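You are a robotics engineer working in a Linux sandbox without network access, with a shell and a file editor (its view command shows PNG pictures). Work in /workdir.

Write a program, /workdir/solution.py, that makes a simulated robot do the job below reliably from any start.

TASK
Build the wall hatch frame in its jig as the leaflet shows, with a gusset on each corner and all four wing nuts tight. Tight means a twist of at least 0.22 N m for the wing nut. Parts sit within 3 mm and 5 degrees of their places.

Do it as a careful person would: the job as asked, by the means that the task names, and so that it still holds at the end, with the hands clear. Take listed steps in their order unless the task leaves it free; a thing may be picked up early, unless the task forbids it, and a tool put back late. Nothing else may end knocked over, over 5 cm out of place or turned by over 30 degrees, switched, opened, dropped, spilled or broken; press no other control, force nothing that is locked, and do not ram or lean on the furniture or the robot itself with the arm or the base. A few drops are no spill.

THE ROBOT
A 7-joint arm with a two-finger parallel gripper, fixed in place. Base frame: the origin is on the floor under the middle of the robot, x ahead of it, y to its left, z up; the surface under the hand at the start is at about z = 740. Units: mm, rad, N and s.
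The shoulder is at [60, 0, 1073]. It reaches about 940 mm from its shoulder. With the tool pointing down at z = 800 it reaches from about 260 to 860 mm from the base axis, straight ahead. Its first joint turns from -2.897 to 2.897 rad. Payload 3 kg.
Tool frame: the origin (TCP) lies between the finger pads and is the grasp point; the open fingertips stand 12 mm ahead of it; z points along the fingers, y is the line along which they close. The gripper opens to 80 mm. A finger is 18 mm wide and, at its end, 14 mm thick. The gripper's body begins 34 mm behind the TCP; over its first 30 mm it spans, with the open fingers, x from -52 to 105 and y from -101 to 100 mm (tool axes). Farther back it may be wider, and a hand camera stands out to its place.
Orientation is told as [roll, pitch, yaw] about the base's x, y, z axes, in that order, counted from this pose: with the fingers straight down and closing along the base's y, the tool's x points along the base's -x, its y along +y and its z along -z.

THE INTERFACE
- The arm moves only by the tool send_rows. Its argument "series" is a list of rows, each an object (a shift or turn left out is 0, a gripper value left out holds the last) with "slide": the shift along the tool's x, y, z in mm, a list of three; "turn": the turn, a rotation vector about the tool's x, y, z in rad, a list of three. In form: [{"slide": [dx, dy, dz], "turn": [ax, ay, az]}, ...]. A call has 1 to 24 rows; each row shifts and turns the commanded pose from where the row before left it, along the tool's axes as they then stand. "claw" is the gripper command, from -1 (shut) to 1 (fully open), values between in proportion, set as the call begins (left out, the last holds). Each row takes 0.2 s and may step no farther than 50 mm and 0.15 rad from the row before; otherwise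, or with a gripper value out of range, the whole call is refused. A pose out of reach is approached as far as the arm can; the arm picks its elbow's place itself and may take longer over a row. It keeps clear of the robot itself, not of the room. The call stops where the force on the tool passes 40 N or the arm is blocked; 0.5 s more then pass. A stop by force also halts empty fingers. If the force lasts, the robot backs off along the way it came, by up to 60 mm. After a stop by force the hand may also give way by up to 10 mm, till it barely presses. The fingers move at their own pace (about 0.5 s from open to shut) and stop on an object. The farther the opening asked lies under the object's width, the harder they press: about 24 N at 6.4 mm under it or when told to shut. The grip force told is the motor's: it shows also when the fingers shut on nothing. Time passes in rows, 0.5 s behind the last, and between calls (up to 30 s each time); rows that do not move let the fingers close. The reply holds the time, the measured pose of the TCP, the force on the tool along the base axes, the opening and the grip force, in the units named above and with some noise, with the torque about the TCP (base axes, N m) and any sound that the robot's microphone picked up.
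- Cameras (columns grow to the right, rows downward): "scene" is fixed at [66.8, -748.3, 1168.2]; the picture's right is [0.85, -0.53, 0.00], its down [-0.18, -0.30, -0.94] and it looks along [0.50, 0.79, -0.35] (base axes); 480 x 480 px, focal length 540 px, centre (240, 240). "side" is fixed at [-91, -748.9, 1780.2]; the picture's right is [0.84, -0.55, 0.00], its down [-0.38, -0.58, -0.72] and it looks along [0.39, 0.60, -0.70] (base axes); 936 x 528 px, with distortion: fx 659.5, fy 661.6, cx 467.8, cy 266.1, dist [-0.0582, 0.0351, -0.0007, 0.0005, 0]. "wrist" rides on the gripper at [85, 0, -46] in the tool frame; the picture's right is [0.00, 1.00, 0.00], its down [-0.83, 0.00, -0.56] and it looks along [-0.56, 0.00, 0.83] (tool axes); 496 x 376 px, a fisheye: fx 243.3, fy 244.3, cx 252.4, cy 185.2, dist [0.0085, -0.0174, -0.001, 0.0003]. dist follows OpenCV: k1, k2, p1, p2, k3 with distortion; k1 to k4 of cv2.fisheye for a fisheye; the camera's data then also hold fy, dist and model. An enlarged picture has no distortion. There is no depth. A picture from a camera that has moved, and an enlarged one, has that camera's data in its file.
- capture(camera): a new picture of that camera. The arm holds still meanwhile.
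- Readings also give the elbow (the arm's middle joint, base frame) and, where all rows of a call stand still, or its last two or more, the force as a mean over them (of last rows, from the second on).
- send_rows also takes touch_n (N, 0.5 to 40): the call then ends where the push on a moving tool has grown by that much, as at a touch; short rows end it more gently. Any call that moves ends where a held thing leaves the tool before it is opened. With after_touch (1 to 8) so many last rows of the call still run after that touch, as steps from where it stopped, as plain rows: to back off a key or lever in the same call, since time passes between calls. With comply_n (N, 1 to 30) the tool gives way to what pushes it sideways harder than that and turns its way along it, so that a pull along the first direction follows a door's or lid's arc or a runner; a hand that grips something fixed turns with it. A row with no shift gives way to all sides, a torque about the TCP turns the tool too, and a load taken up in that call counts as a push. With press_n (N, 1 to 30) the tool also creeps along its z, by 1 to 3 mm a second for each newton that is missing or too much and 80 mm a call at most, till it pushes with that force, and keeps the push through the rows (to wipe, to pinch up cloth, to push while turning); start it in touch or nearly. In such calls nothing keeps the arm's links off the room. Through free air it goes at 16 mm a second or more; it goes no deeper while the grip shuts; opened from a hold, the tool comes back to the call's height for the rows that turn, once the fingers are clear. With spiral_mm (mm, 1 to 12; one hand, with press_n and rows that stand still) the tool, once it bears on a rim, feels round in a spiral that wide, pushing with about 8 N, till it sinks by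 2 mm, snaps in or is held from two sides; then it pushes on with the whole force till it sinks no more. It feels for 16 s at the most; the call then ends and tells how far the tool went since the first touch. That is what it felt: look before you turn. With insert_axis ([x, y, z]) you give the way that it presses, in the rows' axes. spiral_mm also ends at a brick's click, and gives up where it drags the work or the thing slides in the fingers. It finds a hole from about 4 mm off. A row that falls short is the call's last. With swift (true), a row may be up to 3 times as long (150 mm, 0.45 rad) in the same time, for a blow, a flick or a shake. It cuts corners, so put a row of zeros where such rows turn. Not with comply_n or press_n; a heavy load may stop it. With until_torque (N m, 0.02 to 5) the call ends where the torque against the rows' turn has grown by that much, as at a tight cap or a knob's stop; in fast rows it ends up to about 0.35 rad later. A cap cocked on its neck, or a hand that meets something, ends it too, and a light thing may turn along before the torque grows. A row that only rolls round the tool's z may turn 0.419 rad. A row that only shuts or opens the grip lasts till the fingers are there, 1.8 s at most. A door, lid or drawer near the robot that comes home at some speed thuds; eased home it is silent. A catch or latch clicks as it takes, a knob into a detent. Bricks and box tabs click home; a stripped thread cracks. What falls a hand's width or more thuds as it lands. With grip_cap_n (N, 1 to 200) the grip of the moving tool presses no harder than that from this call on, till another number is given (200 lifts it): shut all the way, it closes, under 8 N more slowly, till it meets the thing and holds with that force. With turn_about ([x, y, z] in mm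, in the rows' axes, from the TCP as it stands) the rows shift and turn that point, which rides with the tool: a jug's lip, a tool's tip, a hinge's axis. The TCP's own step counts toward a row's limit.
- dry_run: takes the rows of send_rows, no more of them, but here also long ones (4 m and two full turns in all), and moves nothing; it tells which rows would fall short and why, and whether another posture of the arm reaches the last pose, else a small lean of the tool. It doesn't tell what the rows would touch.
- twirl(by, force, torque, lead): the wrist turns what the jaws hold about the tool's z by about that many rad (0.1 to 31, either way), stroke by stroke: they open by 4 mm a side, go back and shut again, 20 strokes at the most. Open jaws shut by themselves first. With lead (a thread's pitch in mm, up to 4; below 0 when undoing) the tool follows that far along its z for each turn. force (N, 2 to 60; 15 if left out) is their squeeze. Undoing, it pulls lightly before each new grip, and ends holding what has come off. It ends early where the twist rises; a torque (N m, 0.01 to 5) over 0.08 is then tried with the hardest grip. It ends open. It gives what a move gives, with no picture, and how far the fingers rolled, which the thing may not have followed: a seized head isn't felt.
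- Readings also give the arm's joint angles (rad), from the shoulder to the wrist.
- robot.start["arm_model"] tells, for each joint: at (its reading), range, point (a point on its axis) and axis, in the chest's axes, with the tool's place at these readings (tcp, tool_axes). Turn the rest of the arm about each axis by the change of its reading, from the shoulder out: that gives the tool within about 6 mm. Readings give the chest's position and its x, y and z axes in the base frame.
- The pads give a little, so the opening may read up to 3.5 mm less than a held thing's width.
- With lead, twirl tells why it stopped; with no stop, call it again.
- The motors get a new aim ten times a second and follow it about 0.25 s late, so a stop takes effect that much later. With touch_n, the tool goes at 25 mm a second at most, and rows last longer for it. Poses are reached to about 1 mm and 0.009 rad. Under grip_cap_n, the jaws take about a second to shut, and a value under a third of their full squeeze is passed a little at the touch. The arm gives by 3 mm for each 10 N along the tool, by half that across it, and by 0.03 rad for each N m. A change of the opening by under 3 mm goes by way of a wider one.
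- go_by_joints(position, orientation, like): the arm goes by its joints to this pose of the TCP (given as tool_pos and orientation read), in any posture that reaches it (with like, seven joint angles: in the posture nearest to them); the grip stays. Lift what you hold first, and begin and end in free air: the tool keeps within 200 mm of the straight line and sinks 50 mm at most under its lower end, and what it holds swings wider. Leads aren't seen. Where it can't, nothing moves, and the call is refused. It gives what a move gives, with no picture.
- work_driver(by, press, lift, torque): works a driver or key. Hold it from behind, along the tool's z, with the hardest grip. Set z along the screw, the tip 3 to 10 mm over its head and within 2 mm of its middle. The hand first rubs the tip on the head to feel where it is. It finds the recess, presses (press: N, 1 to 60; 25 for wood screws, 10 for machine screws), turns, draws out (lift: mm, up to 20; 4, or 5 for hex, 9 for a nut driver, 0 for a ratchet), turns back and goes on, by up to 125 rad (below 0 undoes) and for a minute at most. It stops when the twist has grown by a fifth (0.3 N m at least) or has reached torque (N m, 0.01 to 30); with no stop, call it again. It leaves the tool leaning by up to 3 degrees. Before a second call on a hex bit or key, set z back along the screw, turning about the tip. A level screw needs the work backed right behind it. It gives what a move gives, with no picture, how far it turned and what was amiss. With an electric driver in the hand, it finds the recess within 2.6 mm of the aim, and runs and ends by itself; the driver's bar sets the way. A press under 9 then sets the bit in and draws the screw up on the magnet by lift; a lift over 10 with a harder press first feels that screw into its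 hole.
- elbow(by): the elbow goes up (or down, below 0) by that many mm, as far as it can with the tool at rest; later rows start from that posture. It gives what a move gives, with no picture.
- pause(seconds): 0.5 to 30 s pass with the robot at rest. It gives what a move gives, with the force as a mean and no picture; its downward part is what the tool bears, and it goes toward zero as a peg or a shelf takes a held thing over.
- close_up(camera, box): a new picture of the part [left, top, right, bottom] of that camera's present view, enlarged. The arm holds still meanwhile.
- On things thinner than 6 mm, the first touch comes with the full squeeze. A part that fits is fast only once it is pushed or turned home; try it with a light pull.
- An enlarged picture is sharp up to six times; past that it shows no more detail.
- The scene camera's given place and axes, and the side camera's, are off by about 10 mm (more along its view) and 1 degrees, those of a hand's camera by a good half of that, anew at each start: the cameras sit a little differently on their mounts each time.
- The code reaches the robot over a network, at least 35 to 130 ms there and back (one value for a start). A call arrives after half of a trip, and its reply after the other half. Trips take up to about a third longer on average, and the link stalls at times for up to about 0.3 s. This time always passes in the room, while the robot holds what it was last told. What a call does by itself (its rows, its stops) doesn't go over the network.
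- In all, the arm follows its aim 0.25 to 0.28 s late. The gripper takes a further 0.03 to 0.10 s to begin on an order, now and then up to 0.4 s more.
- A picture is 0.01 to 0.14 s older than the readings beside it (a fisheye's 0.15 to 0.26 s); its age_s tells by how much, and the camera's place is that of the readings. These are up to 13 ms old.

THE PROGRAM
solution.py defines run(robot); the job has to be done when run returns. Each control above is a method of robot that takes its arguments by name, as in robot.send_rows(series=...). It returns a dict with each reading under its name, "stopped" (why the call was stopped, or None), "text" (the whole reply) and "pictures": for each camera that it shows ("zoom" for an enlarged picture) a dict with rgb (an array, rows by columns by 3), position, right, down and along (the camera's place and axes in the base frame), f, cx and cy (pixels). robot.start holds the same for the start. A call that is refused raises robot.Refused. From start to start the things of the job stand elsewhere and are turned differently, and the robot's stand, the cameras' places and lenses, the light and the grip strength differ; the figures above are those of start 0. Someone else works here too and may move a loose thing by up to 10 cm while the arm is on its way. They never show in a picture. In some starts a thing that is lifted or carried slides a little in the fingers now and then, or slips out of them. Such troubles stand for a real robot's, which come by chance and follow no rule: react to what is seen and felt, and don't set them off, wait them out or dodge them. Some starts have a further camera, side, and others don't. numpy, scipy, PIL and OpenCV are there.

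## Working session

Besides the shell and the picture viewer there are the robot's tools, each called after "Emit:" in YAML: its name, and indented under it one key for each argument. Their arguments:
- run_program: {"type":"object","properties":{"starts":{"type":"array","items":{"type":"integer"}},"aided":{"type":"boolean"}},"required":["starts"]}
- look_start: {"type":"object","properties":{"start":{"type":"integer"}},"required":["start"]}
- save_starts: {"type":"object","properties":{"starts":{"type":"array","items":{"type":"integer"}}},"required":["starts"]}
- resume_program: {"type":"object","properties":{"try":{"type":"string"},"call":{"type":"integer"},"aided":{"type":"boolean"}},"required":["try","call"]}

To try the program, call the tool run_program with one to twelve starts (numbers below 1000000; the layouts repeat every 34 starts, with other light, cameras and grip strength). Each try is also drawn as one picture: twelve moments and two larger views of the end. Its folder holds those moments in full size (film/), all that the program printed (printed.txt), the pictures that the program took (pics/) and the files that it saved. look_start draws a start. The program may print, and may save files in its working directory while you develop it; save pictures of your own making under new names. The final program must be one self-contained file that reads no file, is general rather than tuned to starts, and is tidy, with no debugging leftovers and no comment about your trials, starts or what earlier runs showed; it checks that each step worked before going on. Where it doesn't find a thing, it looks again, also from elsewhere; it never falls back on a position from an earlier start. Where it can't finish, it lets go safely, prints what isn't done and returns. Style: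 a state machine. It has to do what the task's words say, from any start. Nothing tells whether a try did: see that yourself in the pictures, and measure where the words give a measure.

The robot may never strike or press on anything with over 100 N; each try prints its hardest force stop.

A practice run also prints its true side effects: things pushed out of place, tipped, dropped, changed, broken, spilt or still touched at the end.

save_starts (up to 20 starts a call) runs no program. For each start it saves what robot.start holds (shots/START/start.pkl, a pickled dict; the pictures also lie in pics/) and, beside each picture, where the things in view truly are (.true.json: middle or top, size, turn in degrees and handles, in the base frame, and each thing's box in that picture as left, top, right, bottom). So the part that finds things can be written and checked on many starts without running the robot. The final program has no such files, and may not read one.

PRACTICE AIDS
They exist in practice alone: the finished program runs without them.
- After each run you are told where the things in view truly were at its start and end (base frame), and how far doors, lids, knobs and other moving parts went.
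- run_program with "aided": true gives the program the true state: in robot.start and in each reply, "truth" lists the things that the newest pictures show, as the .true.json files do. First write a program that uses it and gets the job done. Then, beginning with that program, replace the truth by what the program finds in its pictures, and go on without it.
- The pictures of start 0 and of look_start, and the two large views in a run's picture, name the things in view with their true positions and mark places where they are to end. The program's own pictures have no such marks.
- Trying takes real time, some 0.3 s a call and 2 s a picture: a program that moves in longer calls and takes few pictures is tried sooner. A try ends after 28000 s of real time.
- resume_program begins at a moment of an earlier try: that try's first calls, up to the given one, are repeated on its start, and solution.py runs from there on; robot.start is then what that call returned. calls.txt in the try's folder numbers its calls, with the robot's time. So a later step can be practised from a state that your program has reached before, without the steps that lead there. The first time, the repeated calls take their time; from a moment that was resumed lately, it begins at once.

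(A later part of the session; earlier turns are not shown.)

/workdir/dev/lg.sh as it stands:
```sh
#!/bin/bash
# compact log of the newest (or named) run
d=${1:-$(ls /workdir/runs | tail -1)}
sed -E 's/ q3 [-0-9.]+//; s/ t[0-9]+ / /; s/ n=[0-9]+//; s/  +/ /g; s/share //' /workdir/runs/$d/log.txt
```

Emit:
resume_program:
  try: "029_start21"
  call: 28

```text
start 21: the program ran to its end; ended at 1543 s after 532 calls; force stops 0; side effects: none; picture: runs/038_start21/film.png
truly, at the start (base frame, mm): notched rail middle [340.0, 588.0, 768.0], turned 49.0 degrees; drilled end stud middle [238.0, 676.0, 759.0], turned 44.0 degrees; grooved inner stud middle [600.0, 244.0, 759.0], turned 174.0 degrees; notched rail middle [325.0, 669.0, 768.0], turned 55.0 degrees; drilled end stud middle [190.0, 699.0, 759.0], turned 50.0 degrees; grooved inner stud middle [542.0, 570.0, 759.0], turned -43.0 degrees; short blocking piece middle [521.0, 105.0, 753.0], turned 2.0 degrees; short blocking piece middle [890.0, 287.0, 753.0], turned 87.0 degrees; short blocking piece middle [793.0, 317.0, 753.0], turned 126.0 degrees; short blocking piece middle [714.0, 286.0, 753.0], turned 159.0 degrees; short blocking piece middle [694.0, 384.0, 753.0], turned 66.0 degrees; corner gusset middle [226.0, 383.0, 746.0], turned -45.0 degrees; corner gusset middle [301.0, 340.0, 746.0], turned -36.0 degrees; corner gusset middle [351.0, 288.0, 746.0], turned -46.0 degrees; corner gusset middle [427.0, 199.0, 746.0], turned -147.0 degrees; wing nut middle [122.0, 495.0, 749.0], turned 99.0 degrees
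truly, at the end (base frame, mm): notched rail middle [309.0, 640.0, 768.0], turned 45.0 degrees; drilled end stud middle [426.0, 419.0, 761.0], turned 136.0 degrees; grooved inner stud middle [600.0, 244.0, 759.0], turned 174.0 degrees; notched rail middle [301.0, 778.0, 768.0], turned -135.0 degrees; drilled end stud middle [190.0, 699.0, 759.0], turned 50.0 degrees; grooved inner stud middle [572.0, 607.0, 761.0], turned -58.0 degrees; short blocking piece middle [524.0, 127.0, 753.0], turned 45.0 degrees; short blocking piece middle [536.0, 201.0, 753.0], turned 1.0 degrees; short blocking piece middle [647.0, 173.0, 753.0], turned -180.0 degrees; short blocking piece middle [714.0, 286.0, 753.0], turned 159.0 degrees; short blocking piece middle [694.0, 384.0, 753.0], turned 66.0 degrees; corner gusset middle [226.0, 383.0, 746.0], turned -45.0 degrees; corner gusset middle [301.0, 340.0, 746.0], turned -36.0 degrees; corner gusset middle [351.0, 288.0, 746.0], turned -46.0 degrees; corner gusset middle [427.0, 199.0, 746.0], turned -147.0 degrees; wing nut middle [122.0, 495.0, 749.0], turned 99.0 degrees
grasp: the hand touched something on its way down to the wing nut
calls 560 real 2309
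```

```bash
cd /workdir/dev; ./lg.sh | grep -v "^ [0-9]* claw=1 " | cut -c1-210 | head -150
```

```text
0: approach @28 block [331.1 154.2 -12.0] -> [330.0 -50.0 -12.0] PARK grip [-1.4 .0 19.9] w19 [.00 .00 .25 .00 .00] open 35 cost 3.1
 29 claw=-0.125 [332.2 154.1 87.3] o[-.004 .250 3.001] F[.3 .2 .0] M[.01 .01 .02] w35.5 
 fit block view 30 0.93 moved [.10 -.89 -.00] [-.000 -.000 -.011] at [331.13 155.09 -12.00] 2.991
1: grasp @30 
 31 touch_n=4 [332.5 154.2 32.4] o[-.004 .250 2.992] F[-.1 -.3 -.1] M[.02 .02 .02] w35.5 
 32 touch_n=4 [331.8 155.2 7.5] o[.009 .250 2.996] F[-.1 -.2 -.1] M[-.01 -.01 .00] w35.5 
 33 claw=-1 [331.9 155.2 7.8] o[.007 .250 2.989] F[.0 -.0 .1] M[-.01 .04 .00] w18.4 
2: bring @33 
 34 [331.4 -49.4 28.9] o[.003 .251 -2.354] F[.2 -.0 -.5] M[.04 -.01 .01] w18.4 
3: set_down @34 
 hand 0.94 moved [-.11 .00 .00] [.000 -.001 -.000] view 35
 36 touch_n=3 [330.7 -49.4 18.8] o[-.005 .253 -2.356] F[-.1 -.3 -.2] M[.00 .04 .04] w18.4 
 37 touch_n=3 [330.4 -49.4 7.7] o[-.005 .253 -2.356] F[.8 -.1 -.1] M[.04 -.03 .00] w18.4 row 8: TOUCH 
 38 claw=-0.125 [330.3 -49.5 7.7] o[-.005 .253 -2.356] F[.3 .0 -.1] M[.03 -.03 .03] w35.6 
 39 [330.3 -49.5 67.5] o[-.005 .253 -2.356] F[-.2 .2 .3] M[.00 -.01 -.01] w35.6 
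 fit block view 40 0.97 moved [-.19 -.49 -.00] [.000 .000 .000] at [329.79 -49.52 -12.00] -2.356
4: approach @40 block [420.6 201.6 -12.0] -> [240.0 -110.0 -12.0] PARK grip [16.5 -.0 31.8] w19 [-.39 11.00 .47 -.24 .50] open 47 cost 19.8
 41 claw=0.168 [294.6 69.7 83.4] o[.272 .332 1.536] F[.9 .0 1.0] M[-.02 .03 -.01] w46.8 
 42 claw=0.168 [409.9 214.4 86.6] o[.548 .400 -.853] F[.4 -.6 .4] M[.00 -.02 -.04] w46.8 
 43 claw=0.168 [409.9 214.4 86.7] o[.550 .400 -.851] F[-.1 -.0 -.1] M[.02 -.03 .00] w46.8 
 fit block view 44 0.94 moved [.49 -.89 -.00] [.000 -.000 .007] at [420.99 202.59 -12.00] 2.306
5: grasp @44 
 45 touch_n=4 [409.8 215.6 49.6] o[.548 .408 -.844] F[.2 .6 .1] M[.00 .04 .01] w46.8 
 46 touch_n=4 [409.3 213.4 20.6] o[.544 .407 -.846] F[.1 -.3 -.4] M[.01 .00 -.01] w46.8 
 47 [409.8 215.4 19.4] o[.551 .405 -.844] F[-.1 -.2 .2] M[.02 .00 -.01] w46.8 
 48 claw=-1 [410.8 216.0 24.1] o[.559 .405 -.842] F[-.2 -.7 4.7] M[-.06 -.01 -.01] w17.7 
6: bring @48 
 49 [294.0 63.3 97.8] o[.312 .445 1.294] F[.5 .6 .3] M[.00 .02 .02] w17.6 
 50 [239.8 -96.5 85.2] o[.003 .456 -2.360] F[.0 -.3 -.5] M[.04 -.01 -.03] w17.6 
 51 [251.4 -99.0 43.7] o[.005 .456 -2.360] F[-.2 .1 -.9] M[-.01 .02 -.02] w17.6 
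7: set_down @51 
 hand 0.46 moved [2.53 -.00 6.79] [.000 -.073 -.000] view 52
 53 touch_n=3 [246.8 -103.4 37.8] o[-.007 .538 -2.359] F[.3 -.1 -.3] M[.01 .01 .01] w17.6 
 54 touch_n=3 [245.8 -101.6 26.4] o[-.007 .538 -2.359] F[.3 -.3 .7] M[-.02 .01 -.01] w17.5 row 9: TOUCH 
 55 claw=-0.125 [246.1 -102.4 26.4] o[-.005 .546 -2.359] F[-.0 .1 .1] M[.02 .03 .01] w34.6 
 56 [246.3 -102.4 86.3] o[-.005 .543 -2.357] F[-.1 -.1 .0] M[.03 .00 .01] w34.6 
 fit block view 57 0.24 moved [-1.93 2.12 -.00] [.000 -.000 -.005] at [237.14 -109.87 -12.00] 0.781
8: search @57 
 74 [280.2 -171.6 295.3] o[.009 .283 1.050] F[.3 .0 -.2] M[.01 .02 .00] w79.8 
 76 [106.8 -141.2 297.9] o[-.007 .407 1.411] F[.0 .3 -.1] M[.01 -.03 .00] w79.8 
 stray block [232 -109 1] y0.81 p-0.00 r-3.12 m0.74 odd v75
 cpu 21
9: approach @77 block [289.6 -187.1 -12.0] -> [300.0 -170.0 -12.0] PARK grip [.0 .0 24.0] w19 [.00 6.00 .00 .00 .00] open 33 cost 0.0
 78 claw=-0.175 [290.4 -187.8 88.8] o[-.002 .007 .826] F[.2 -.2 -.3] M[.03 .00 -.02] w33.3 
 fit block view 79 0.87 moved [-.11 .04 -.00] [.000 -.000 -.000] at [289.54 -187.17 -12.00] 0.826
10: grasp @79 
 80 touch_n=4 [289.0 -186.3 30.1] o[.003 -.002 .828] F[.0 .5 -.1] M[.00 .04 -.03] w33.3 
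 81 touch_n=4 [290.2 -188.0 11.6] o[-.005 -.000 .828] F[-.1 -.2 -.5] M[.00 -.02 -.01] w33.3 
 82 claw=-1 [290.2 -188.0 11.5] o[-.005 -.000 .828] F[.1 -.1 -.3] M[.04 -.04 -.01] w18.5 
11: bring @82 
 83 [299.9 -170.1 34.1] o[.002 -.000 .781] F[-.1 -.0 -.3] M[.01 .02 .00] w18.5 
 84 [299.3 -170.0 59.4] o[.002 -.000 .781] F[-.2 .0 .2] M[.02 -.04 -.01] w18.5 
 85 [299.8 -169.8 58.8] o[-.794 -.003 .779] F[.1 -.2 -.1] M[-.01 -.03 -.01] w18.5 
 86 claw=0.1 [299.8 -169.8 58.7] o[-.794 -.003 .779] F[.2 -.1 .0] M[.01 .00 -.01] w44.4 
 87 [299.8 -169.8 58.8] o[-.794 -.003 .779] F[-.1 -.1 .0] M[-.02 .04 .04] w44.4 
 88 [298.6 -169.7 118.4] o[-.794 -.002 .779] F[-.0 .1 .0] M[.00 -.01 .01] w44.4 
12: approach @88 end stud [-314.4 15.6 -12.0] -> [-300.0 10.0 -12.0] PARK grip [.0 .0 36.0] w19 [.00 6.00 .00 .00 .00] open 33 cost 0.0
 89 claw=-0.175 [-309.4 9.4 85.0] o[-.012 -.002 1.552] F[-.0 .7 .2] M[-.01 -.01 -.02] w33.1 
 90 claw=-0.175 [-313.6 16.4 88.9] o[.002 .005 1.552] F[-.1 -.1 -.2] M[-.01 .04 -.02] w33.1 
 fit end stud view 91 0.86 moved [-.01 .34 -.00] [-.000 -.000 .001] at [-314.74 15.57 -12.00] 1.556
13: grasp @91 
 92 touch_n=4 [-313.8 16.2 42.5] o[.002 .005 1.552] F[.0 .1 -.2] M[.00 .01 -.01] w33.1 
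 93 touch_n=4 [-315.1 15.7 24.5] o[-.002 -.005 1.561] F[.1 .3 -.1] M[.03 -.02 -.02] w33.1 
 94 claw=-1 [-315.3 15.7 24.0] o[-.002 -.005 1.561] F[.2 -.1 .9] M[.02 .01 .01] w18.7 
14: bring @94 
 95 [-298.4 10.1 46.2] o[-.001 -.007 1.572] F[-.3 .2 -.5] M[-.02 .00 .00] w18.7 
 96 [-299.8 9.9 71.3] o[-.001 -.007 1.572] F[-.2 -.4 -.2] M[.02 .01 -.01] w18.7 
 97 [-296.9 10.5 72.0] o[-.543 -.005 1.568] F[-.2 -.2 -1.0] M[.02 .00 .01] w18.7 row 7: the arm was blocked {'the forearm leant on something, up to 10 N': '', 'stops so far': 1}
 98 claw=0.1 [-296.6 11.2 72.5] o[-.545 -.005 1.566] F[.1 -.2 -.4] M[.00 -.04 .00] w44.5 {'the forearm leant on something, up to 18 N': '', 'stops so far': 1}
 99 [-296.6 11.2 72.5] o[-.545 -.005 1.566] F[.1 .0 -.1] M[.00 -.04 .01] w44.5 {'the forearm leant on something, up to 15 N': '', 'stops so far': 1}
 100 [-296.7 11.1 80.0] o[-.541 -.005 1.566] F[-.2 -.4 -.3] M[.01 .05 .00] w44.5 row 3: the arm was blocked {'the forearm leant on something, up to 15 N': '', 'stops so far': 2}
15: approach @100 wing nut [-117.6 -136.5 -12.0] -> [-180.0 -170.0 -12.0] PARK grip [-.0 .8 23.0] w33 [.00 .00 .70 .00 .00] open 47 cost 0.0
 101 claw=0.175 [-117.4 -136.3 88.2] o[-.000 .696 1.800] F[.1 -.0 -.0] M[.03 .01 -.01] w47.3 {'stops so far': 2}
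 fit wing nut view 102 0.72 moved [-.46 -.05 -.00] [.000 -.000 -.011] at [-118.04 -136.63 -12.00] 0.221
16: grasp @102 
 103 touch_n=4 [-118.2 -135.8 24.9] o[-.002 .705 1.791] F[-.6 -.5 1.3] M[.07 .01 .05] w47.3 {'stops so far': 2}
 104 touch_n=4 [-118.4 -135.8 24.7] o[-.002 .705 1.793] F[-.4 -1.5 2.0] M[.15 .01 .09] w47.3 row 2: TOUCH {'stops so far': 2}
PRINT grasp: the hand touched something on its way down to the wing nut
17: recover @104 
 105 [-118.4 -135.8 24.8] o[-.002 .705 1.791] F[-.6 -.6 1.3] M[.10 .03 .03] w47.3 {'stops so far': 2}
 106 [-117.4 -136.5 75.0] o[-.005 .707 1.790] F[-.2 -.3 .4] M[-.04 -.05 -.01] w47.3 {'stops so far': 2}
18: search @106 
 123 [-201.8 -16.8 250.8] o[-.000 -.096 1.971] F[.1 .7 .1] M[-.04 -.01 .01] w80.2 {'stops so far': 2}
 125 [-60.7 -17.1 257.3] o[-.000 -.066 1.741] F[-.1 -.2 .1] M[.01 .03 .02] w80.2 {'stops so far': 2}
 127 [-231.7 -177.6 293.5] o[-.000 .253 2.155] F[-.4 .1 .1] M[.00 .03 -.02] w80.2 {'stops so far': 2}
 stray rail [-244 72 8] y-1.37 p-0.01 r-0.01 m0.54 flat v124
 129 [-203.4 -16.2 250.1] o[.002 -.092 1.971] F[.1 .1 .0] M[.00 -.01 -.02] w80.2 {'stops so far': 2}
 131 [-61.4 -16.8 256.0] o[.002 -.068 1.746] F[.3 .0 -.2] M[.00 .00 .03] w80.2 {'stops so far': 2}
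 133 [-232.8 -178.3 293.7] o[.005 .246 2.156] F[-.1 -.1 .2] M[-.02 -.02 .02] w80.2 {'stops so far': 2}
 stray end stud [-268 4 -3] y1.77 p-0.01 r1.57 m0.67 flat v130
 135 [279.1 -173.5 298.2] o[-.004 .283 1.041] F[.3 -.1 -.2] M[.00 .01 -.02] w80.2 {'stops so far': 2}
 137 [107.6 -140.7 300.1] o[.005 .405 1.418] F[-.1 .4 -.2] M[-.02 .01 .00] w80.2 {'stops so far': 2}
 stray block [292 -156 -4] y0.65 p-0.02 r-1.58 m0.72 flat v136
 139 [-231.4 -179.1 292.4] o[.007 .251 2.158] F[-.4 .1 -.1] M[.00 -.03 -.05] w80.2 {'stops so far': 2}
 141 [-80.9 -147.9 299.8] o[-.003 .382 1.839] F[.2 -.3 .0] M[.01 -.02 .00] w80.2 {'stops so far': 2}
 143 [104.8 -141.3 300.4] o[-.002 .403 1.410] F[.4 -.1 .3] M[-.01 .02 -.01] w80.2 {'stops so far': 2}
 stray wing nut [-119 -136 -9] y-3.00 p-0.20 r-0.16 m0.54 flat v140
 cpu 214
19: search @144 
20: choose @160 
 cpu 9
21: approach @160 end stud [-285.8 1.3 -2.5] -> [.0 -19.0 9.5] PARK grip [-73.3 12.5 19.0] w38 [-4.00 -6.00 -.12 -.49 -.11] open 73 cost 24.8
 161 claw=0.833 [-252.7 -66.7 87.6] o[-.113 -.119 1.289] F[.1 .1 -.1] M[.01 -.03 -.01] w72.9 {'stops so far': 2}
 fit end stud view 162 0.73 moved [.03 .00 -.76] [-.000 .000 .000] at [-286.55 1.17 -2.50] 1.767
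22: grasp @162 
 163 touch_n=4 [-253.5 -66.9 28.9] o[-.113 -.119 1.289] F[-.1 .2 .3] M[.01 .01 .00] w72.9 {'stops so far': 2}
 164 touch_n=4 [-253.8 -66.7 10.7] o[-.113 -.119 1.289] F[-.2 .1 -.1] M[-.02 -.01 .00] w72.9 {'stops so far': 2}
 165 claw=-1 [-254.7 -67.1 11.3] o[-.114 -.124 1.306] F[-1.9 .8 1.9] M[.05 .09 .33] w38.5 {'stops so far': 2}
23: bring @165 
 166 [75.6 -4.9 44.3] o[-.005 -.127 3.123] F[.3 -.2 -1.4] M[-.03 -.02 -.02] w37.5 {'stops so far': 2}
24: set_down @166 
 167 touch_n=3 [73.3 -.1 33.5] o[.005 -.127 -3.137] F[-.4 .1 -.2] M[.06 .03 .03] w37.6 {'stops so far': 2}
 168 touch_n=3 [74.2 .4 22.4] o[.005 -.129 -3.137] F[-.5 .2 -.6] M[.06 .04 .00] w37.3 row 9: TOUCH {'stops so far': 2}
 169 claw=0.35 [74.2 .4 22.3] o[.005 -.129 -3.137] F[-.1 -.1 .0] M[-.01 .00 .00] w53.3 {'stops so far': 2}
 170 [72.9 .2 82.1] o[.005 -.129 -3.137] F[-.0 -.2 .1] M[.03 .00 .02] w53.3 {'stops so far': 2}
25: search @170 
 187 [-203.5 -17.9 250.9] o[-.000 -.094 1.969] F[.3 .6 .1] M[-.03 .02 .03] w79.5 {'stops so far': 2}
 189 [-63.6 -17.6 257.0] o[.003 -.066 1.748] F[.3 -.4 -.2] M[.03 -.02 -.01] w79.5 {'stops so far': 2}
 191 [-231.0 -177.2 292.8] o[-.000 .255 2.151] F[-.3 .1 .0] M[.01 .02 -.01] w79.5 {'stops so far': 2}
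 stray rail [-221 72 -2] y-1.56 p0.00 r1.54 m0.56 flat v188
 193 [-203.0 -15.4 249.9] o[.002 -.094 1.975] F[-.1 .3 -.2] M[.02 .00 -.01] w79.5 {'stops so far': 2}
 195 [-63.6 -19.8 256.8] o[-.002 -.068 1.746] F[.2 -.3 -.1] M[-.01 -.04 -.02] w79.5 {'stops so far': 2}
 197 [-232.4 -175.8 292.5] o[-.000 .249 2.145] F[-.5 -.0 -.3] M[-.03 .00 .01] w79.5 {'stops so far': 2}
 stray rail [-166 24 9] y-1.57 p-0.00 r-0.63 m0.52 odd v194
 199 [-202.8 -15.8 250.6] o[-.004 -.089 1.969] F[.2 .4 .0] M[-.02 -.02 -.03] w79.5 {'stops so far': 2}
 201 [-62.7 -18.1 255.6] o[-.002 -.063 1.749] F[.4 -.1 -.1] M[-.01 .01 .02] w79.5 {'stops so far': 2}
 203 [-231.0 -177.4 293.3] o[-.003 .248 2.153] F[-.2 .5 -.1] M[.01 .00 -.02] w79.5 {'stops so far': 2}
 stray rail [-166 -63 9] y1.57 p-0.01 r0.63 m0.31 odd v200
 205 [-65.3 -18.8 256.8] o[.003 -.058 1.746] F[.1 .3 .2] M[-.02 .01 -.01] w79.5 {'stops so far': 2}
 207 [99.3 -14.2 257.5] o[.001 -.047 1.474] F[.3 .0 -.0] M[-.02 .00 .04] w79.5 {'stops so far': 2}
 209 [-84.3 -147.4 300.3] o[-.004 .391 1.838] F[-.3 -.1 .2] M[-.01 .02 .01] w79.5 {'stops so far': 2}
 stray end stud [0 -1 9] y-3.13 p-0.00 r1.53 m0.66 flat v206
 cpu 200
26: choose @210 
27: approach @210 block [299.1 -166.6 -2.5] -> [313.0 -170.0 -2.5] PARK grip [.0 -5.5 13.0] w26 [.00 .00 .00 .00 .00] open 42 cost 0.5
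 211 claw=0.05 [290.1 -156.3 87.6] o[.002 -.002 .655] F[.6 -.2 .2] M[.00 .01 .01] w41.7 {'stops so far': 2}
 fit block view 212 0.93 moved [.00 .00 .43] [.000 -.001 -.000] at [298.81 -166.25 -2.50] 0.654
28: grasp @212 
 213 touch_n=4 [291.2 -155.4 23.6] o[.002 -.002 .657] F[.1 -.2 .0] M[.00 -.02 .01] w41.7 {'stops so far': 2}
 214 touch_n=4 [291.1 -156.6 2.6] o[.002 -.002 .646] F[.0 .3 .1] M[.01 .00 .02] w41.7 {'stops so far': 2}
 215 claw=-1 [290.5 -156.0 2.4] o[-.004 .005 .646] F[-.2 .1 -.3] M[-.01 .05 .02] w25.2 {'stops so far': 2}
29: bring @215 
 216 [300.6 -170.9 24.5] o[-.004 .005 1.575] F[-.0 -.2 .1] M[-.02 -.03 -.01] w25.2 {'stops so far': 2}
30: set_down @216 
 217 touch_n=3 [299.6 -169.7 12.8] o[.002 .000 1.565] F[-.1 -.1 -.2] M[.01 -.01 .04] w25.2 {'stops so far': 2}
 218 touch_n=3 [299.9 -169.5 2.5] o[.002 .000 1.565] F[.3 -1.3 1.4] M[.00 -.01 -.05] w25.2 row 8: TOUCH {'stops so far': 2}
 219 claw=0.05 [299.9 -169.6 2.5] o[.002 .000 1.565] F[-.0 .1 .1] M[-.01 .01 .00] w42.0 {'stops so far': 2}
 220 [299.8 -169.8 62.1] o[.002 .000 1.565] F[.0 -.1 .3] M[.00 -.07 .03] w42.0 {'stops so far': 2}
31: search @220 
 237 [282.0 -173.0 294.2] o[-.002 .286 1.042] F[-.1 -.2 -.2] M[.02 .01 -.02] w79.9 {'stops so far': 2}
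```

```bash
cd /workdir/dev; ./lg.sh 038_start21 | grep "^[0-9]*: \|stray\|PRINT\|cpu\|fit " | tail -n +25 | cut -c1-220 | head -120
```

```text
 fit wing nut view 102 0.72 moved [-.46 -.05 -.00] [.000 -.000 -.011] at [-118.04 -136.63 -12.00] 0.221
16: grasp @102 
PRINT grasp: the hand touched something on its way down to the wing nut
17: recover @104 
18: search @106 
 stray rail [-244 72 8] y-1.37 p-0.01 r-0.01 m0.54 flat v124
 stray end stud [-268 4 -3] y1.77 p-0.01 r1.57 m0.67 flat v130
 stray block [292 -156 -4] y0.65 p-0.02 r-1.58 m0.72 flat v136
 stray wing nut [-119 -136 -9] y-3.00 p-0.20 r-0.16 m0.54 flat v140
 cpu 214
19: search @144 
20: choose @160 
 cpu 9
21: approach @160 end stud [-285.8 1.3 -2.5] -> [.0 -19.0 9.5] PARK grip [-73.3 12.5 19.0] w38 [-4.00 -6.00 -.12 -.49 -.11] open 73 cost 24.8
 fit end stud view 162 0.73 moved [.03 .00 -.76] [-.000 .000 .000] at [-286.55 1.17 -2.50] 1.767
22: grasp @162 
23: bring @165 
24: set_down @166 
25: search @170 
 stray rail [-221 72 -2] y-1.56 p0.00 r1.54 m0.56 flat v188
 stray rail [-166 24 9] y-1.57 p-0.00 r-0.63 m0.52 odd v194
 stray rail [-166 -63 9] y1.57 p-0.01 r0.63 m0.31 odd v200
 stray end stud [0 -1 9] y-3.13 p-0.00 r1.53 m0.66 flat v206
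 cpu 200
26: choose @210 
27: approach @210 block [299.1 -166.6 -2.5] -> [313.0 -170.0 -2.5] PARK grip [.0 -5.5 13.0] w26 [.00 .00 .00 .00 .00] open 42 cost 0.5
 fit block view 212 0.93 moved [.00 .00 .43] [.000 -.001 -.000] at [298.81 -166.25 -2.50] 0.654
28: grasp @212 
29: bring @215 
30: set_down @216 
31: search @220 
 stray block [300 -169 -3] y-1.57 p-0.00 r-1.57 m0.72 flat v238
 cpu 15
32: choose @240 
 cpu 7
33: approach @240 rail [-202.1 71.9 -2.5] -> [-319.0 130.0 -2.5] PARK grip [-87.5 12.2 19.0] w38 [0.95 -5.91 -.09 .49 -.03] open 72 cost 21.7
 fit rail view 242 0.73 moved [-.33 .00 .40] [-.000 .000 -.000] at [-202.47 72.28 -2.50] -1.562
34: grasp @242 
35: bring @245 
36: set_down @249 
37: search @253 
 stray rail [-174 26 7] y1.57 p-0.00 r0.99 m0.48 odd v272
 stray rail [-300 133 -2] y1.57 p-0.00 r1.63 m0.44 flat v278
 stray rail [-300 133 -2] y-1.57 p-0.00 r-1.62 m0.45 flat v284
 stray end stud [29 1 9] y3.00 p-0.01 r1.53 m0.62 flat v290
 stray inner stud [-29 203 9] y2.91 p-0.00 r0.57 m0.58 odd v296
 cpu 255
38: choose @300 
39: approach @300 block [286.7 -169.2 -2.5] -> [268.6 -169.2 -12.0] TIP grip [.0 -15.7 23.3] w0 [.00] open 30 cost 1.0
 fit block view 302 0.91 moved [-.35 .00 .27] [.000 -.003 -.000] at [287.01 -168.85 -2.50] -1.570
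40: tip_up @302 
41: search @309 
 stray block [357 -170 2] y1.64 p-0.00 r-1.94 m0.51 odd v327
 stray wing nut [379 -171 -12] y1.67 p0.03 r0.04 m0.50 flat v331
 stray wing nut [-169 -102 13] y-0.16 p-1.11 r-3.07 m0.32 odd v333
 cpu 55
42: choose @337 
 cpu 4
43: approach @337 rail [-318.9 132.8 -2.5] -> [-341.0 132.8 -12.0] TIP grip [.0 -15.5 27.6] w0 [.00] open 40 cost 2.4
 fit rail view 340 0.68 moved [-.46 -.00 -.22] [-.000 .002 .000] at [-319.09 133.24 -2.50] -1.572
44: tip_up @340 
45: search @348 
 stray rail [-343 131 8] y-1.57 p-0.00 r-0.05 m0.47 flat v367
 cpu 58
46: choose @371 
47: approach @371 rail [-190.1 25.3 -3.8] -> [-255.9 40.0 -4.0] PARK grip [-.0 7.5 23.9] w42 [.00 6.00 .00 .00 .00] open 58 cost 2.7
 fit rail view 373 0.63 moved [0.97 .05 -.09] [.000 .002 .002] at [-190.22 26.29 -3.82] 1.575
48: grasp @373 
49: bring @376 
50: set_down @377 
51: search @381 
 stray rail [-242 40 7] y-1.57 p-0.00 r-0.16 m0.49 flat v400
 stray rail [-239 -47 9] y1.58 p0.01 r0.01 m0.29 flat v406
 cpu 66
52: choose @410 
53: approach @410 end stud [26.7 -18.0 9.5] -> [23.5 -40.0 .0] TIP grip [-.0 15.5 27.6] w0 [.00] open 40 cost 1.1
 fit end stud view 412 0.80 moved [-.03 .00 .12] [.000 -.000 .000] at [26.79 -17.93 9.50] 2.996
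54: tip_up @412 
55: search @418 
 stray end stud [26 -24 8] y3.00 p-0.00 r1.53 m0.65 flat v436
 cpu 90
56: choose @440 
 cpu 7
57: approach @440 block [368.7 -169.1 6.7] -> [312.1 -170.0 6.2] PARK grip [27.0 -2.8 11.9] w31 [.00 .00 .00 .00 .00] open 47 cost 2.2
 fit block view 442 0.75 moved [.35 .43 -1.10] [-.000 .011 .004] at [369.85 -168.68 6.71] 1.639
58: grasp @442 
59: bring @445 
60: set_down @446 
61: search @450 
 stray block [301 -171 -1] y-1.58 p-0.01 r-1.56 m0.68 flat v468
 stray wing nut [383 -175 -8] y-2.29 p-0.70 r1.09 m0.33 odd v472
 cpu 55
62: search @472 
 stray wing nut [381 -173 -7] y-1.45 p-0.05 r-0.01 m0.61 flat v490
 cpu 38
63: choose @492 
 cpu 8
64: approach @492 end stud [22.9 -42.6 9.5] -> [.0 -19.0 9.5] PARK grip [-.0 11.5 19.0] w38 [.00 6.00 .00 .00 .00] open 54 cost 1.5
 fit end stud view 494 0.90 moved [-.50 .00 -.03] [-.000 .003 .000] at [23.44 -42.68 9.50] 3.002
65: grasp @494 
66: bring @497 
67: set_down @498 
68: search @502 
 stray end stud [-0 -0 9] y3.13 p0.00 r1.54 m0.73 flat v520
 cpu 81
69: choose @524 
 cpu 7
70: approach @524 block [288.4 -170.0 -2.5] -> [270.3 -169.9 -12.0] TIP grip [.0 -15.7 23.3] w0 [.00] open 30 cost 1.2
 fit block view 526 0.93 moved [-.13 .00 .65] [.000 -.002 -.000] at [289.09 -169.88 -2.50] -1.575
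71: tip_up @526 
72: search @532 
 stray block [276 -171 0] y1.57 p-0.00 r3.13 m0.69 odd v550
 cpu 18
73: choose @552 
 cpu 7
74: approach @552 end stud [-.5 -19.4 9.5] -> [-.7 -41.6 .0] TIP grip [-.0 15.5 27.6] w0 [.00] open 40 cost 1.1
 fit end stud view 554 0.81 moved [-.46 .00 .56] [.000 .003 .000] at [.00 -18.88 9.50] 3.135
75: tip_up @554 
76: search @560 
```

```bash
cd /workdir/dev; cat src/60_job.py
```

```text
# ---------------------------------------------------------------- the job

FIRM = np.array([3, 0.7, 0.1, 0.001, 0.01, 0.001])         # how a part can lie between the pads otherwise than thought
SLID = np.array([10, 0.1, 5, 0.001, 0.3, 0.001])
SEATED = np.array([0.4, 0.4, 0.01, 1e-5, 1e-5, 0.003])     # how a part of the frame can
RISEN = np.array([1, 1, 3, 0.02, 0.03, 0.02])
FINE = (1.5, 1, 0.8)
NUDGES = (0, 0), (0, 0), (0, .9), (0, -.9), (1.3, 0), (-1.3, 0)
PIVOT_TORQUE = 170.                                        # N mm that the pads bear without letting a part tilt
TIGHT = 0.4                                                # N m, with a margin over the 0.22 asked for
PUSH_POINTS = {RAIL: [(-70, 0, 0), (70, 0, 0)], END_STUD: [(-30, 0, 0), (30, 0, 0)], INNER_STUD: [(-75, 0, 0), (75, 0, 0)],
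               BLOCK: [(-15, 0, 0), (15, 0, 0)], GUSSET: [(5, 5, 0)]}
WINGS_FREE = 43.                                           # the opening that lets a nut's wings pass
SPARE_ROOM = 3.5                                           # so much of the margins round the hand is given up at need
MOST_SETBACKS, MOST_PLANS, MOST_SEARCHES = 15, 60, 14


class Job:
    """The state machine: each state is a method that gives the next one.  A Setback in any state leads to `recover`."""

    def __init__(self, robot):
        self.arm = Arm(robot)
        self.jig = self.world = self.white = self.plan = None
        self.held = None                     # the pose of the part in the hand, in the tool frame
        self.setbacks = self.plans_made = self.searches_made = self.attempt = self.searches = 0
        self.rims, self.proven, self.risen = [], [], []
        self.inspected = RAIL                # the kind of part whose turn it was at the last inspection

    def step(self, state):
        try:
            return state()
        except Setback as setback:
            print(f'{state.__name__}: {setback}')
            self.setbacks += 1
            return self.recover if self.setbacks < MOST_SETBACKS else self.stop

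    def run(self, state):
        while state:
            state = self.step(state)

    # ---- moving and looking

    def travel(self, goal, **options):
        arm, world, legs = self.arm, self.world, [[goal]]
        if world:
            load = boxes() if self.held is None else moved(self.held, self.plan.part.kind.bulk)
            legs = world.legs(arm.pose, world.route(arm.pose, goal, load, self.plan.part if len(load) else None)[0])
        for leg in legs:
            if arm.move(*leg, **options):
                raise Setback('the hand was stopped on its way')
            if world and world.cramped(leg[-1]) and not (arm.loaded and leg is legs[-1]):
                arm.raise_elbow()

    def view_of(self, point, distance, tilt, turn=0.):
        self.travel(looking_at(point, distance, bearing(point) + turn, tilt, self.arm.mount), claw=1)
        return self.arm.look()

    def jig_views(self):
        return [self.view_of(self.jig[:3, 3], 300, tilt, turn) for turn, tilt in ((PI, 0.6), (PI / 2, 0.5), (-PI / 2, 0.7), (0, 0.45))]

    def bench_views(self, aside=0.):
        points = carry(self.jig, [(x + aside, y, -PLATE) for x, y in BENCH_LOOKS])
        return [self.view_of(point, 400, np.clip((norm((point - SHOULDER)[:2]) - 360) / 570, 0, 0.7)) for point in points]

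    def look_at(self, part):
        return self.arm.look(170 if part.kind.radius > 90 else 110, part.pose[:3, 3])

    def rate_from_here(self, part, **options):
        """Fits the part's pose to a new picture; gives the merit."""
        part.pose, merit = rate(part.kind, part.pose, [self.look_at(part)], self.world.occluders(part), self.white, **options)
        return merit

    def closer_views(self, views, kind, T):
        """Enlarged pictures of a place, from where the three nearest of these views were taken."""
        middle, closer = carry(T, kind.inside.mean(0)), []
        for view in sorted((view for view in views if view.shows(middle)), key=lambda view: norm(view.eye - middle))[:3]:
            self.travel(view.tool)
            closer.append(self.arm.look(int(min(135, 35 + 0.7 * kind.radius)), middle))
        return closer

    def find_stray(self, kind, views):
        """Tells whether a missing part of that kind has been found."""
        found = [self.world.confirm(kind, T, self.closer_views(views, kind, T), self.white)
                 for T in self.world.guesses(kind, views, self.white)]
        T, merit = max(found, key=second, default=(None, 0))
        if merit > 0.4:
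            self.world.add_stray(kind, T)
        return merit > 0.4

    def look_in_hand(self):
        """Finds how the part lies between the pads.  Gives the view and the share of the part's edges that fit.
        The pads centre the part: if it seems to lie to one side, the camera does."""
        arm, part, tool = self.arm, self.plan.part, self.arm.pose
        view, others = arm.look(135 if part.kind.radius > 20 else 80, tool[:3, 3]), self.world.occluders(part)
        firm, loose = FIRM + self.plan.grip.spot.play * np.array([0, 0, 0, 0, 0, 0.1]), SLID.copy()
        if part.kind is NUT:                 # too small to show its distance; it is taken at a known height and sinks later
            firm[[0, 2]] = loose[[0, 2]] = (0.2, 3) if arm.loaded else (4, 0.1)
        T, share = fit(part.kind.shape, tool @ self.held, [view], others, firm, tool, FINE)
        centring = pose((0, (self.held - inv(tool) @ T)[1, 3], 0))
        self.held = centring @ inv(tool) @ T
        if share > 0.75:
            arm.mount = centring @ arm.mount
            view.set_mount(arm.mount)
        else:
            slid = max((fit(part.kind.shape, tool @ pose(loose[:3] * (x, 0, z), (0, pitch, 0)) @ self.held, [view], others, loose, tool)
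                        for x in (0, -.5, .5) for z in (0, 1.2) for pitch in (0, -.2, .2)), key=second)
            if slid[1] > share + 0.08:
                self.held, share = inv(tool) @ slid[0], slid[1]
        part.pose = tool @ self.held
        return view, share

    def let_go(self, opening):
        self.arm.open(opening)
        self.held = None

    # ---- states: finding things

    def find_jig(self):
        guesses = [T[:3, 3] for T in jig_guesses(self.arm.robot.start['pictures'].values())]
        for point in guesses + [carry(flat(0, 0, TABLE_Z, turn), (560, 0, 0)) for turn in (0, 0.4, 0.8, -0.4, -0.8)]:
            seen = find_cleats(self.view_of(point, 400, 0.35))
            if seen:
                self.jig = seen[0]
                return self.survey
        print('The jig is not in sight.')
        return self.stop

    def survey(self):
        views = self.jig_views() + self.bench_views()
        jig, mount, share = calibrate(views, self.jig, self.arm.mount)
        if share < 0.4:
            raise Setback('the pictures of the jig do not agree')
        self.jig, self.arm.mount, self.white = jig, mount, plate_tint(views, jig)
        self.world = World(jig, find_leaflet(views, jig @ flat(0, 0, -PLATE), self.white)[0])
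        for kind in BLOCK, GUSSET, END_STUD, RAIL, INNER_STUD, NUT:
            self.world.take_stock(kind, views, self.white)
        return self.choose

    def search(self):
        """Looks over the bench again, each time from other places, for what has moved or is missing."""
        world = self.world
        self.searches_made += 1
        if self.searches_made > MOST_SEARCHES:
            return self.finish
        views = self.bench_views(aside=(0, 50, -30)[self.searches])
        for part in world.loose():
            part.pose, merit = rate(part.kind, part.pose, views, world.occluders(part), self.white)
            if merit < 0.4:
                world.strike_off(part)
        for kind in KINDS:
            while world.missing(kind) and self.find_stray(kind, views):
                pass
        self.searches = (self.searches + 1) * any(map(world.missing, KINDS)) % 3
        if self.searches:
            return self.search
        return self.choose if not world.free_slots() or world.loose(world.free_slots()[0].kind) else self.finish

    def choose(self):
        world, self.plan = self.world, None
        kind = world.free_slots()[0].kind if world.free_slots() else None
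        self.plans_made += 1
        if self.plans_made > MOST_PLANS:
            return self.finish
        if kind is not self.inspected:
            self.inspected = kind
            return self.inspect
        if kind is None:
            return self.next_nut
        if not world.loose(kind):
            return self.search
        self.plan = next(filter(None, itertools.chain(world.plans(), world.plans(most=IMPOSSIBLE + SPARE_ROOM))), None)
        if self.plan is None:
            print(f'No {kind.name} can be got at.')
            return self.finish
        return self.approach

    # ---- states: fetching a part

    def approach(self):
        plan, part = self.plan, self.plan.part
        self.world.misses.append(part.pose @ plan.grip.tool)
        self.travel(self.world.hover(part.pose @ plan.grip.tool), claw=claw_for(plan.opening))
        self.world.misses.pop()
        if self.rate_from_here(part) < 0.4:
            raise Setback(f'the {part.kind.name} is not where it was')
        return self.tip_up if isinstance(plan.grip, Tipping) else self.grasp

    def tip_up(self):
        arm, way, part = self.arm, self.plan.grip, self.plan.part
        over = shifted(self.world.settled(part.kind, part.pose) @ way.tool, 8 * UP)
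        if arm.move(over, step=10, touch_n=4):
            raise Setback(f'the hand touched something on its way down to the {part.kind.name}')
        arm.settle(over, 0.7)
        arm.lower(over[2, 3] - 10, step=2, touch_n=2.5)
        arm.lower(arm.pose[2, 3] - 2.5)
        arm.follow(way.path)
        arm.rise(50)
        self.world.strike_off(part)
        return self.search

    def grasp(self):
        arm, grip, part = self.arm, self.plan.grip, self.plan.part
        tool = part.pose @ grip.tool
        tips = corners(moved(tool, finger_boxes(self.plan.opening)))[:, 2].min()
        over = shifted(tool, UP * (corners(moved(part.pose, part.kind.bulk))[:, 2].max() - tips + 4))
        self.world.misses.append(tool)
        for goal, within in (over, 0.8 if grip.width > 70 else 1.5), (tool, 1.5):
            if arm.move(goal, step=10, touch_n=4):
                raise Setback(f'the hand touched something on its way down to the {part.kind.name}')
            arm.settle(goal, within)
        arm.shut()
        miss = inv(arm.pose) @ tool
        self.held = pose(miss[:3, 3] * (1, 0, 1), turn_of(miss) * (0, 1, 0)) @ inv(grip.hold)
        allowed = 0.6 * grip.width if part.toppled() else min(2.5, grip.width / 2)
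        if abs(arm.width - grip.width + 0.7) > allowed or (self.plan.slot and self.look_in_hand()[1] < 0.42):
            self.let_go(self.plan.opening)
            raise Setback(f'the fingers did not get the {part.kind.name} as meant')
        self.world.misses.pop()
        arm.loaded = True
        return self.bring

    def bring(self):
        plan, self.attempt = self.plan, 0
        self.rims = JOINTS[plan.part.kind].rims if plan.slot else [14]
        if plan.slot and plan.part.kind is NUT:
            plan.goal = plan.goal @ flat(0, 0, 0, stroke_end(plan.goal) + PI - tool_angles(plan.goal @ inv(self.held))[0])
        self.travel(shifted(plan.goal @ inv(self.held), UP * (self.rims[0] + 8)))
        return self.aim if plan.slot else self.set_down

    def set_down(self):
        arm, plan, part = self.arm, self.plan, self.plan.part
        if not part.toppled():
            self.look_in_hand()
        tool = plan.goal @ inv(self.held)
        arm.move(shifted(tool, 10 * UP), step=10, touch_n=3)
        arm.lower(tool[2, 3] - 10, step=2, touch_n=3)
        self.let_go(plan.grip.width + 16)
        part.pose, part.in_reach = plan.goal, not part.toppled()
        arm.move(shifted(arm.pose, 60 * UP))
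        if part.toppled() or self.rate_from_here(part) < 0.4:
            self.world.strike_off(part)
            return self.search
        return self.choose

    # ---- states: fitting a part

    def home(self):
        """The tool's pose when the part in the hand is in its place."""
        return self.world.seat(self.plan.part.kind, self.plan.goal) @ flat(*NUDGES[self.attempt], 0) @ inv(self.held)

    def try_again(self, why):
        """Draws the part back over the edge that it has to pass."""
        self.arm.lower(self.home()[2, 3] + self.rims[0] + 4, step=4)
        if self.attempt + 1 == len(NUDGES):
            raise Setback(f'the {self.plan.part.kind.name} {why}')
        self.attempt += 1
        return self.aim

    def aim(self):
        world, part = self.world, self.plan.part
        view, share = self.look_in_hand()
        if share < 0.42:
            raise Setback(f'the {part.kind.name} has moved in the fingers')
        for mate in {world.mate(part.kind, end) for end in carry(self.plan.goal, JOINTS[part.kind].ends)} - {None}:
            T, share = fit(mate.kind.shape, mate.pose, [view], world.occluders(mate), SEATED, reaches=FINE)
            if share > 0.5:
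                mate.pose = T
        return self.start_thread if part.kind is NUT else self.enter

    def wiggle(self, radius, push):
        joint, home = JOINTS[self.plan.part.kind], self.home()
        middle = carry(home @ self.held, joint.ends.mean(0))
        self.arm.wiggle(home, middle, radius, 0.5 * radius / joint.lever, push)

    def enter(self):
        arm, joint, home = self.arm, JOINTS[self.plan.part.kind], self.home()
        rim = home[2, 3] + self.rims[0]
        push = np.clip(PIVOT_TORQUE / norm(carry(self.held, joint.ends)[:, :2], axis=1).max(), 1.3, 4)
        arm.settle(shifted(home, UP * (self.rims[0] + 3)), 0.6, joint.lever)
        arm.lower(rim - 5, step=2, touch_n=min(push, 2.2))
        for radius in 0.6, 1.1, 1.6, 2.2:
            if arm.pose[2, 3] > rim - 3.5:
                self.wiggle(radius, push)
        if arm.pose[2, 3] > rim - 3.5:
            return self.try_again('does not go in')
        ahead = [height for height in self.rims if home[2, 3] + height - 3.5 < arm.pose[2, 3]]
        self.rims = ahead or self.rims[-1:]
        return self.enter if ahead else self.press

    def press(self):
        arm, z = self.arm, self.home()[2, 3]
        arm.lower(z - 1.5, step=3, touch_n=8, comply_n=1.5)
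        for push in 4, 8:
            if arm.pose[2, 3] > z + 1.2:
                self.wiggle(0.6, push)
        return self.release if arm.pose[2, 3] < z + 1.7 else self.try_again('does not go home')

    def release(self):
        part = self.plan.part
        self.let_go(self.plan.grip.width + 9)
        self.world.add_to_frame(self.plan)
        self.arm.move(shifted(self.arm.pose, 60 * UP))
        return self.choose if self.rate_from_here(part, reaches=(2, *FINE)) > 0.4 else self.inspect

    def inspect(self):
        """Looks the frame over from four sides, for parts that stand proud or are gone."""
        world, views = self.world, self.jig_views()
        self.plan, self.risen = None, []
        for part in [part for part in world.parts if part.slot]:
            T, merit = rate(part.kind, part.pose, views, world.occluders(part), self.white, freedom=RISEN, reaches=(3, 2, *FINE))
            if merit < 0.2:
                world.strike_off(part)
                raise Setback(f'one {part.kind.name} is not in its place')
            if part.kind is not NUT and (carry(T, part.kind.body) - carry(part.meant, part.kind.body))[:, 2].max() > 2:
                self.risen.append(part)
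        return self.push_home

    def push_home(self):
        """Pushes the parts that stand proud down with the shut fingers."""
        if not self.risen:
            return self.choose
        part = self.risen.pop(0)
        top = carry(part.pose, (0, 0, part.kind.body[:, 2].max()))
        for end in carry(part.pose, PUSH_POINTS[part.kind]):
            tool = tool_pose((*end[:2], top[2] + 12), bearing(end))
            self.travel(shifted(tool, 10 * UP), claw=-1)
            self.arm.lower(tool[2, 3] - 4, step=2, touch_n=8)
            self.arm.lower(tool[2, 3] + 10)
        return self.push_home

    # ---- states: the wing nuts

    def start_thread(self):
        """Half a turn with a light push; then a light pull must meet the weight of the frame."""
        arm, home = self.arm, self.home()
        arm.settle(shifted(home, UP * (self.rims[0] + 3)), 0.5, 0)
        hanging = arm.force[2]
        arm.lower(home[2, 3] + 3, step=2, touch_n=2.5)
        if self.attempt:
            self.wiggle(1, 3)
        turning = [row(self.held @ flat(0, 0, 0, -0.149) @ inv(self.held))] * 21
        arm.rows(turning + [STILL] * 3, press_n=3, insert_axis=(-self.held[:3, 2]).tolist())
        z = arm.pose[2, 3]
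        arm.lower(z + 3.5, step=2)
        if arm.force[2] > hanging - 0.8 and not 1 < home[2, 3] + self.rims[0] - z < 3:
            return self.try_again('does not catch its thread')
        arm.lower(z, step=2)
        self.let_go(WINGS_FREE)
        self.world.add_to_frame(self.plan)
        arm.settle(self.nut_grip(self.plan.part, wrist_yaw(arm.pose)), 2, 0)
        return self.tighten

    def nut_grip(self, nut, yaw):
        return tool_pose(carry(self.world.seat(NUT, nut.meant), USUAL_GRIPS[NUT][0].hold[:3, 3]), yaw)

    def stroke_start(self, nut, wings):
        """The tool's pose at the start of a stroke, with the pads along wings that have that yaw."""
        least = stroke_end(nut.meant) + 0.6
        return self.nut_grip(nut, least + (wings - least) % PI)

    def tighten(self):
        """Half turns by the hub; near the end the wings bear on the pads, and the twist is read at rest."""
        arm, nut = self.arm, self.plan.part
        end = stroke_end(nut.meant)
        for _ in range(20):
            start = self.stroke_start(nut, wrist_yaw(arm.pose))
            arm.roll(wrist_yaw(arm.pose) - wrist_yaw(start), claw=claw_for(WINGS_FREE))
            arm.settle(start, 0.8, 0)
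            if arm.roll(wrist_yaw(arm.pose) - end, claw=-1, until_torque=0.2):
                while arm.torque[2] < TIGHT and wrist_yaw(arm.pose) > end - 0.3:
                    arm.roll(0.09)
            if arm.width < 8:
                arm.open(WINGS_FREE)
                self.world.strike_off(nut)
                raise Setback('the wing nut is not on its bolt')
            if arm.torque[2] >= TIGHT:
                break
        else:
            print('One wing nut does not get tight.')
        arm.open(WINGS_FREE)
        arm.move(shifted(arm.pose, 30 * UP))
        view, at = self.look_at(nut), self.world.seat(NUT, nut.meant)[:3, 3]
        nut.pose, _ = max((fit(NUT.shape, flat(*at, wrist_yaw(arm.pose) + lag), [view], reaches=FINE) for lag in (0, .2, .4, .6)),
                          key=second)
        return self.choose

    def next_nut(self):
        """When all is built, tries each nut once more: the frame may have settled under it."""
        slot = next((slot for slot in self.world.slots if slot.kind is NUT and slot not in self.proven), None)
        if slot is None:
            return self.finish
        self.proven.append(slot)
        self.plan = Plan(slot.part, None, WINGS_FREE, slot.part.meant, slot, 0)
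        start = self.stroke_start(slot.part, yaw_of(slot.part.pose))
        self.travel(shifted(start, 20 * UP), claw=claw_for(WINGS_FREE))
        self.arm.move(start, step=10, touch_n=4)
        return self.tighten

    # ---- states: trouble and the end

    def recover(self):
        """Puts down what the hand still holds; else looks for the part again."""
        plan, world = self.plan, self.world
        if world is None:
            return self.find_jig
        if self.arm.loaded:
            goal = world.parking(plan.part, plan.grip.spot.rest, inv(self.held), plan.grip.width)
            plan.slot, plan.goal = None, plan.origin if goal is None else goal
            return self.bring
        self.held = None
        self.arm.rise(50)
        if plan and plan.part in world.loose():
            world.strike_off(plan.part)
        return self.search

    def finish(self):
        self.view_of(self.jig[:3, 3], 330, 0.4)
        return self.stop

    def stop(self):
        """Lets go of whatever is still held, low over what is under it, and tells what is not done."""
        if self.arm.loaded:
            self.arm.loaded = False
            self.arm.lower(TABLE_Z + 14, step=5, touch_n=3)
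            self.arm.open(self.arm.width + 16)
            self.arm.move(shifted(self.arm.pose, 100 * UP))
        for kind in KINDS:
            left = len(self.world.free_slots(kind)) if self.world else kind.count
            if left:
                print(f'Not done: {left} x {kind.name}.')


def stroke_end(T):
    """The tool's yaw at the end of a half turn that keeps the camera on the robot's side of this place."""
    return bearing(T[:3, 3]) + 0.2 - PI / 2


def run(robot):
    job = Job(robot)
    job.run(job.find_jig)
```

```bash
cd /workdir/dev; ./lg.sh 038_start21 | grep "^[0-9]*: \|stray\|PRINT\|cpu\|fit " | tail -n +144 | cut -c1-220 | head -60; ls /workdir; ls /workdir/tries 2>/dev/null | tail -3
```

```text
dev
pics
runs
shots
solution.py
start0
```

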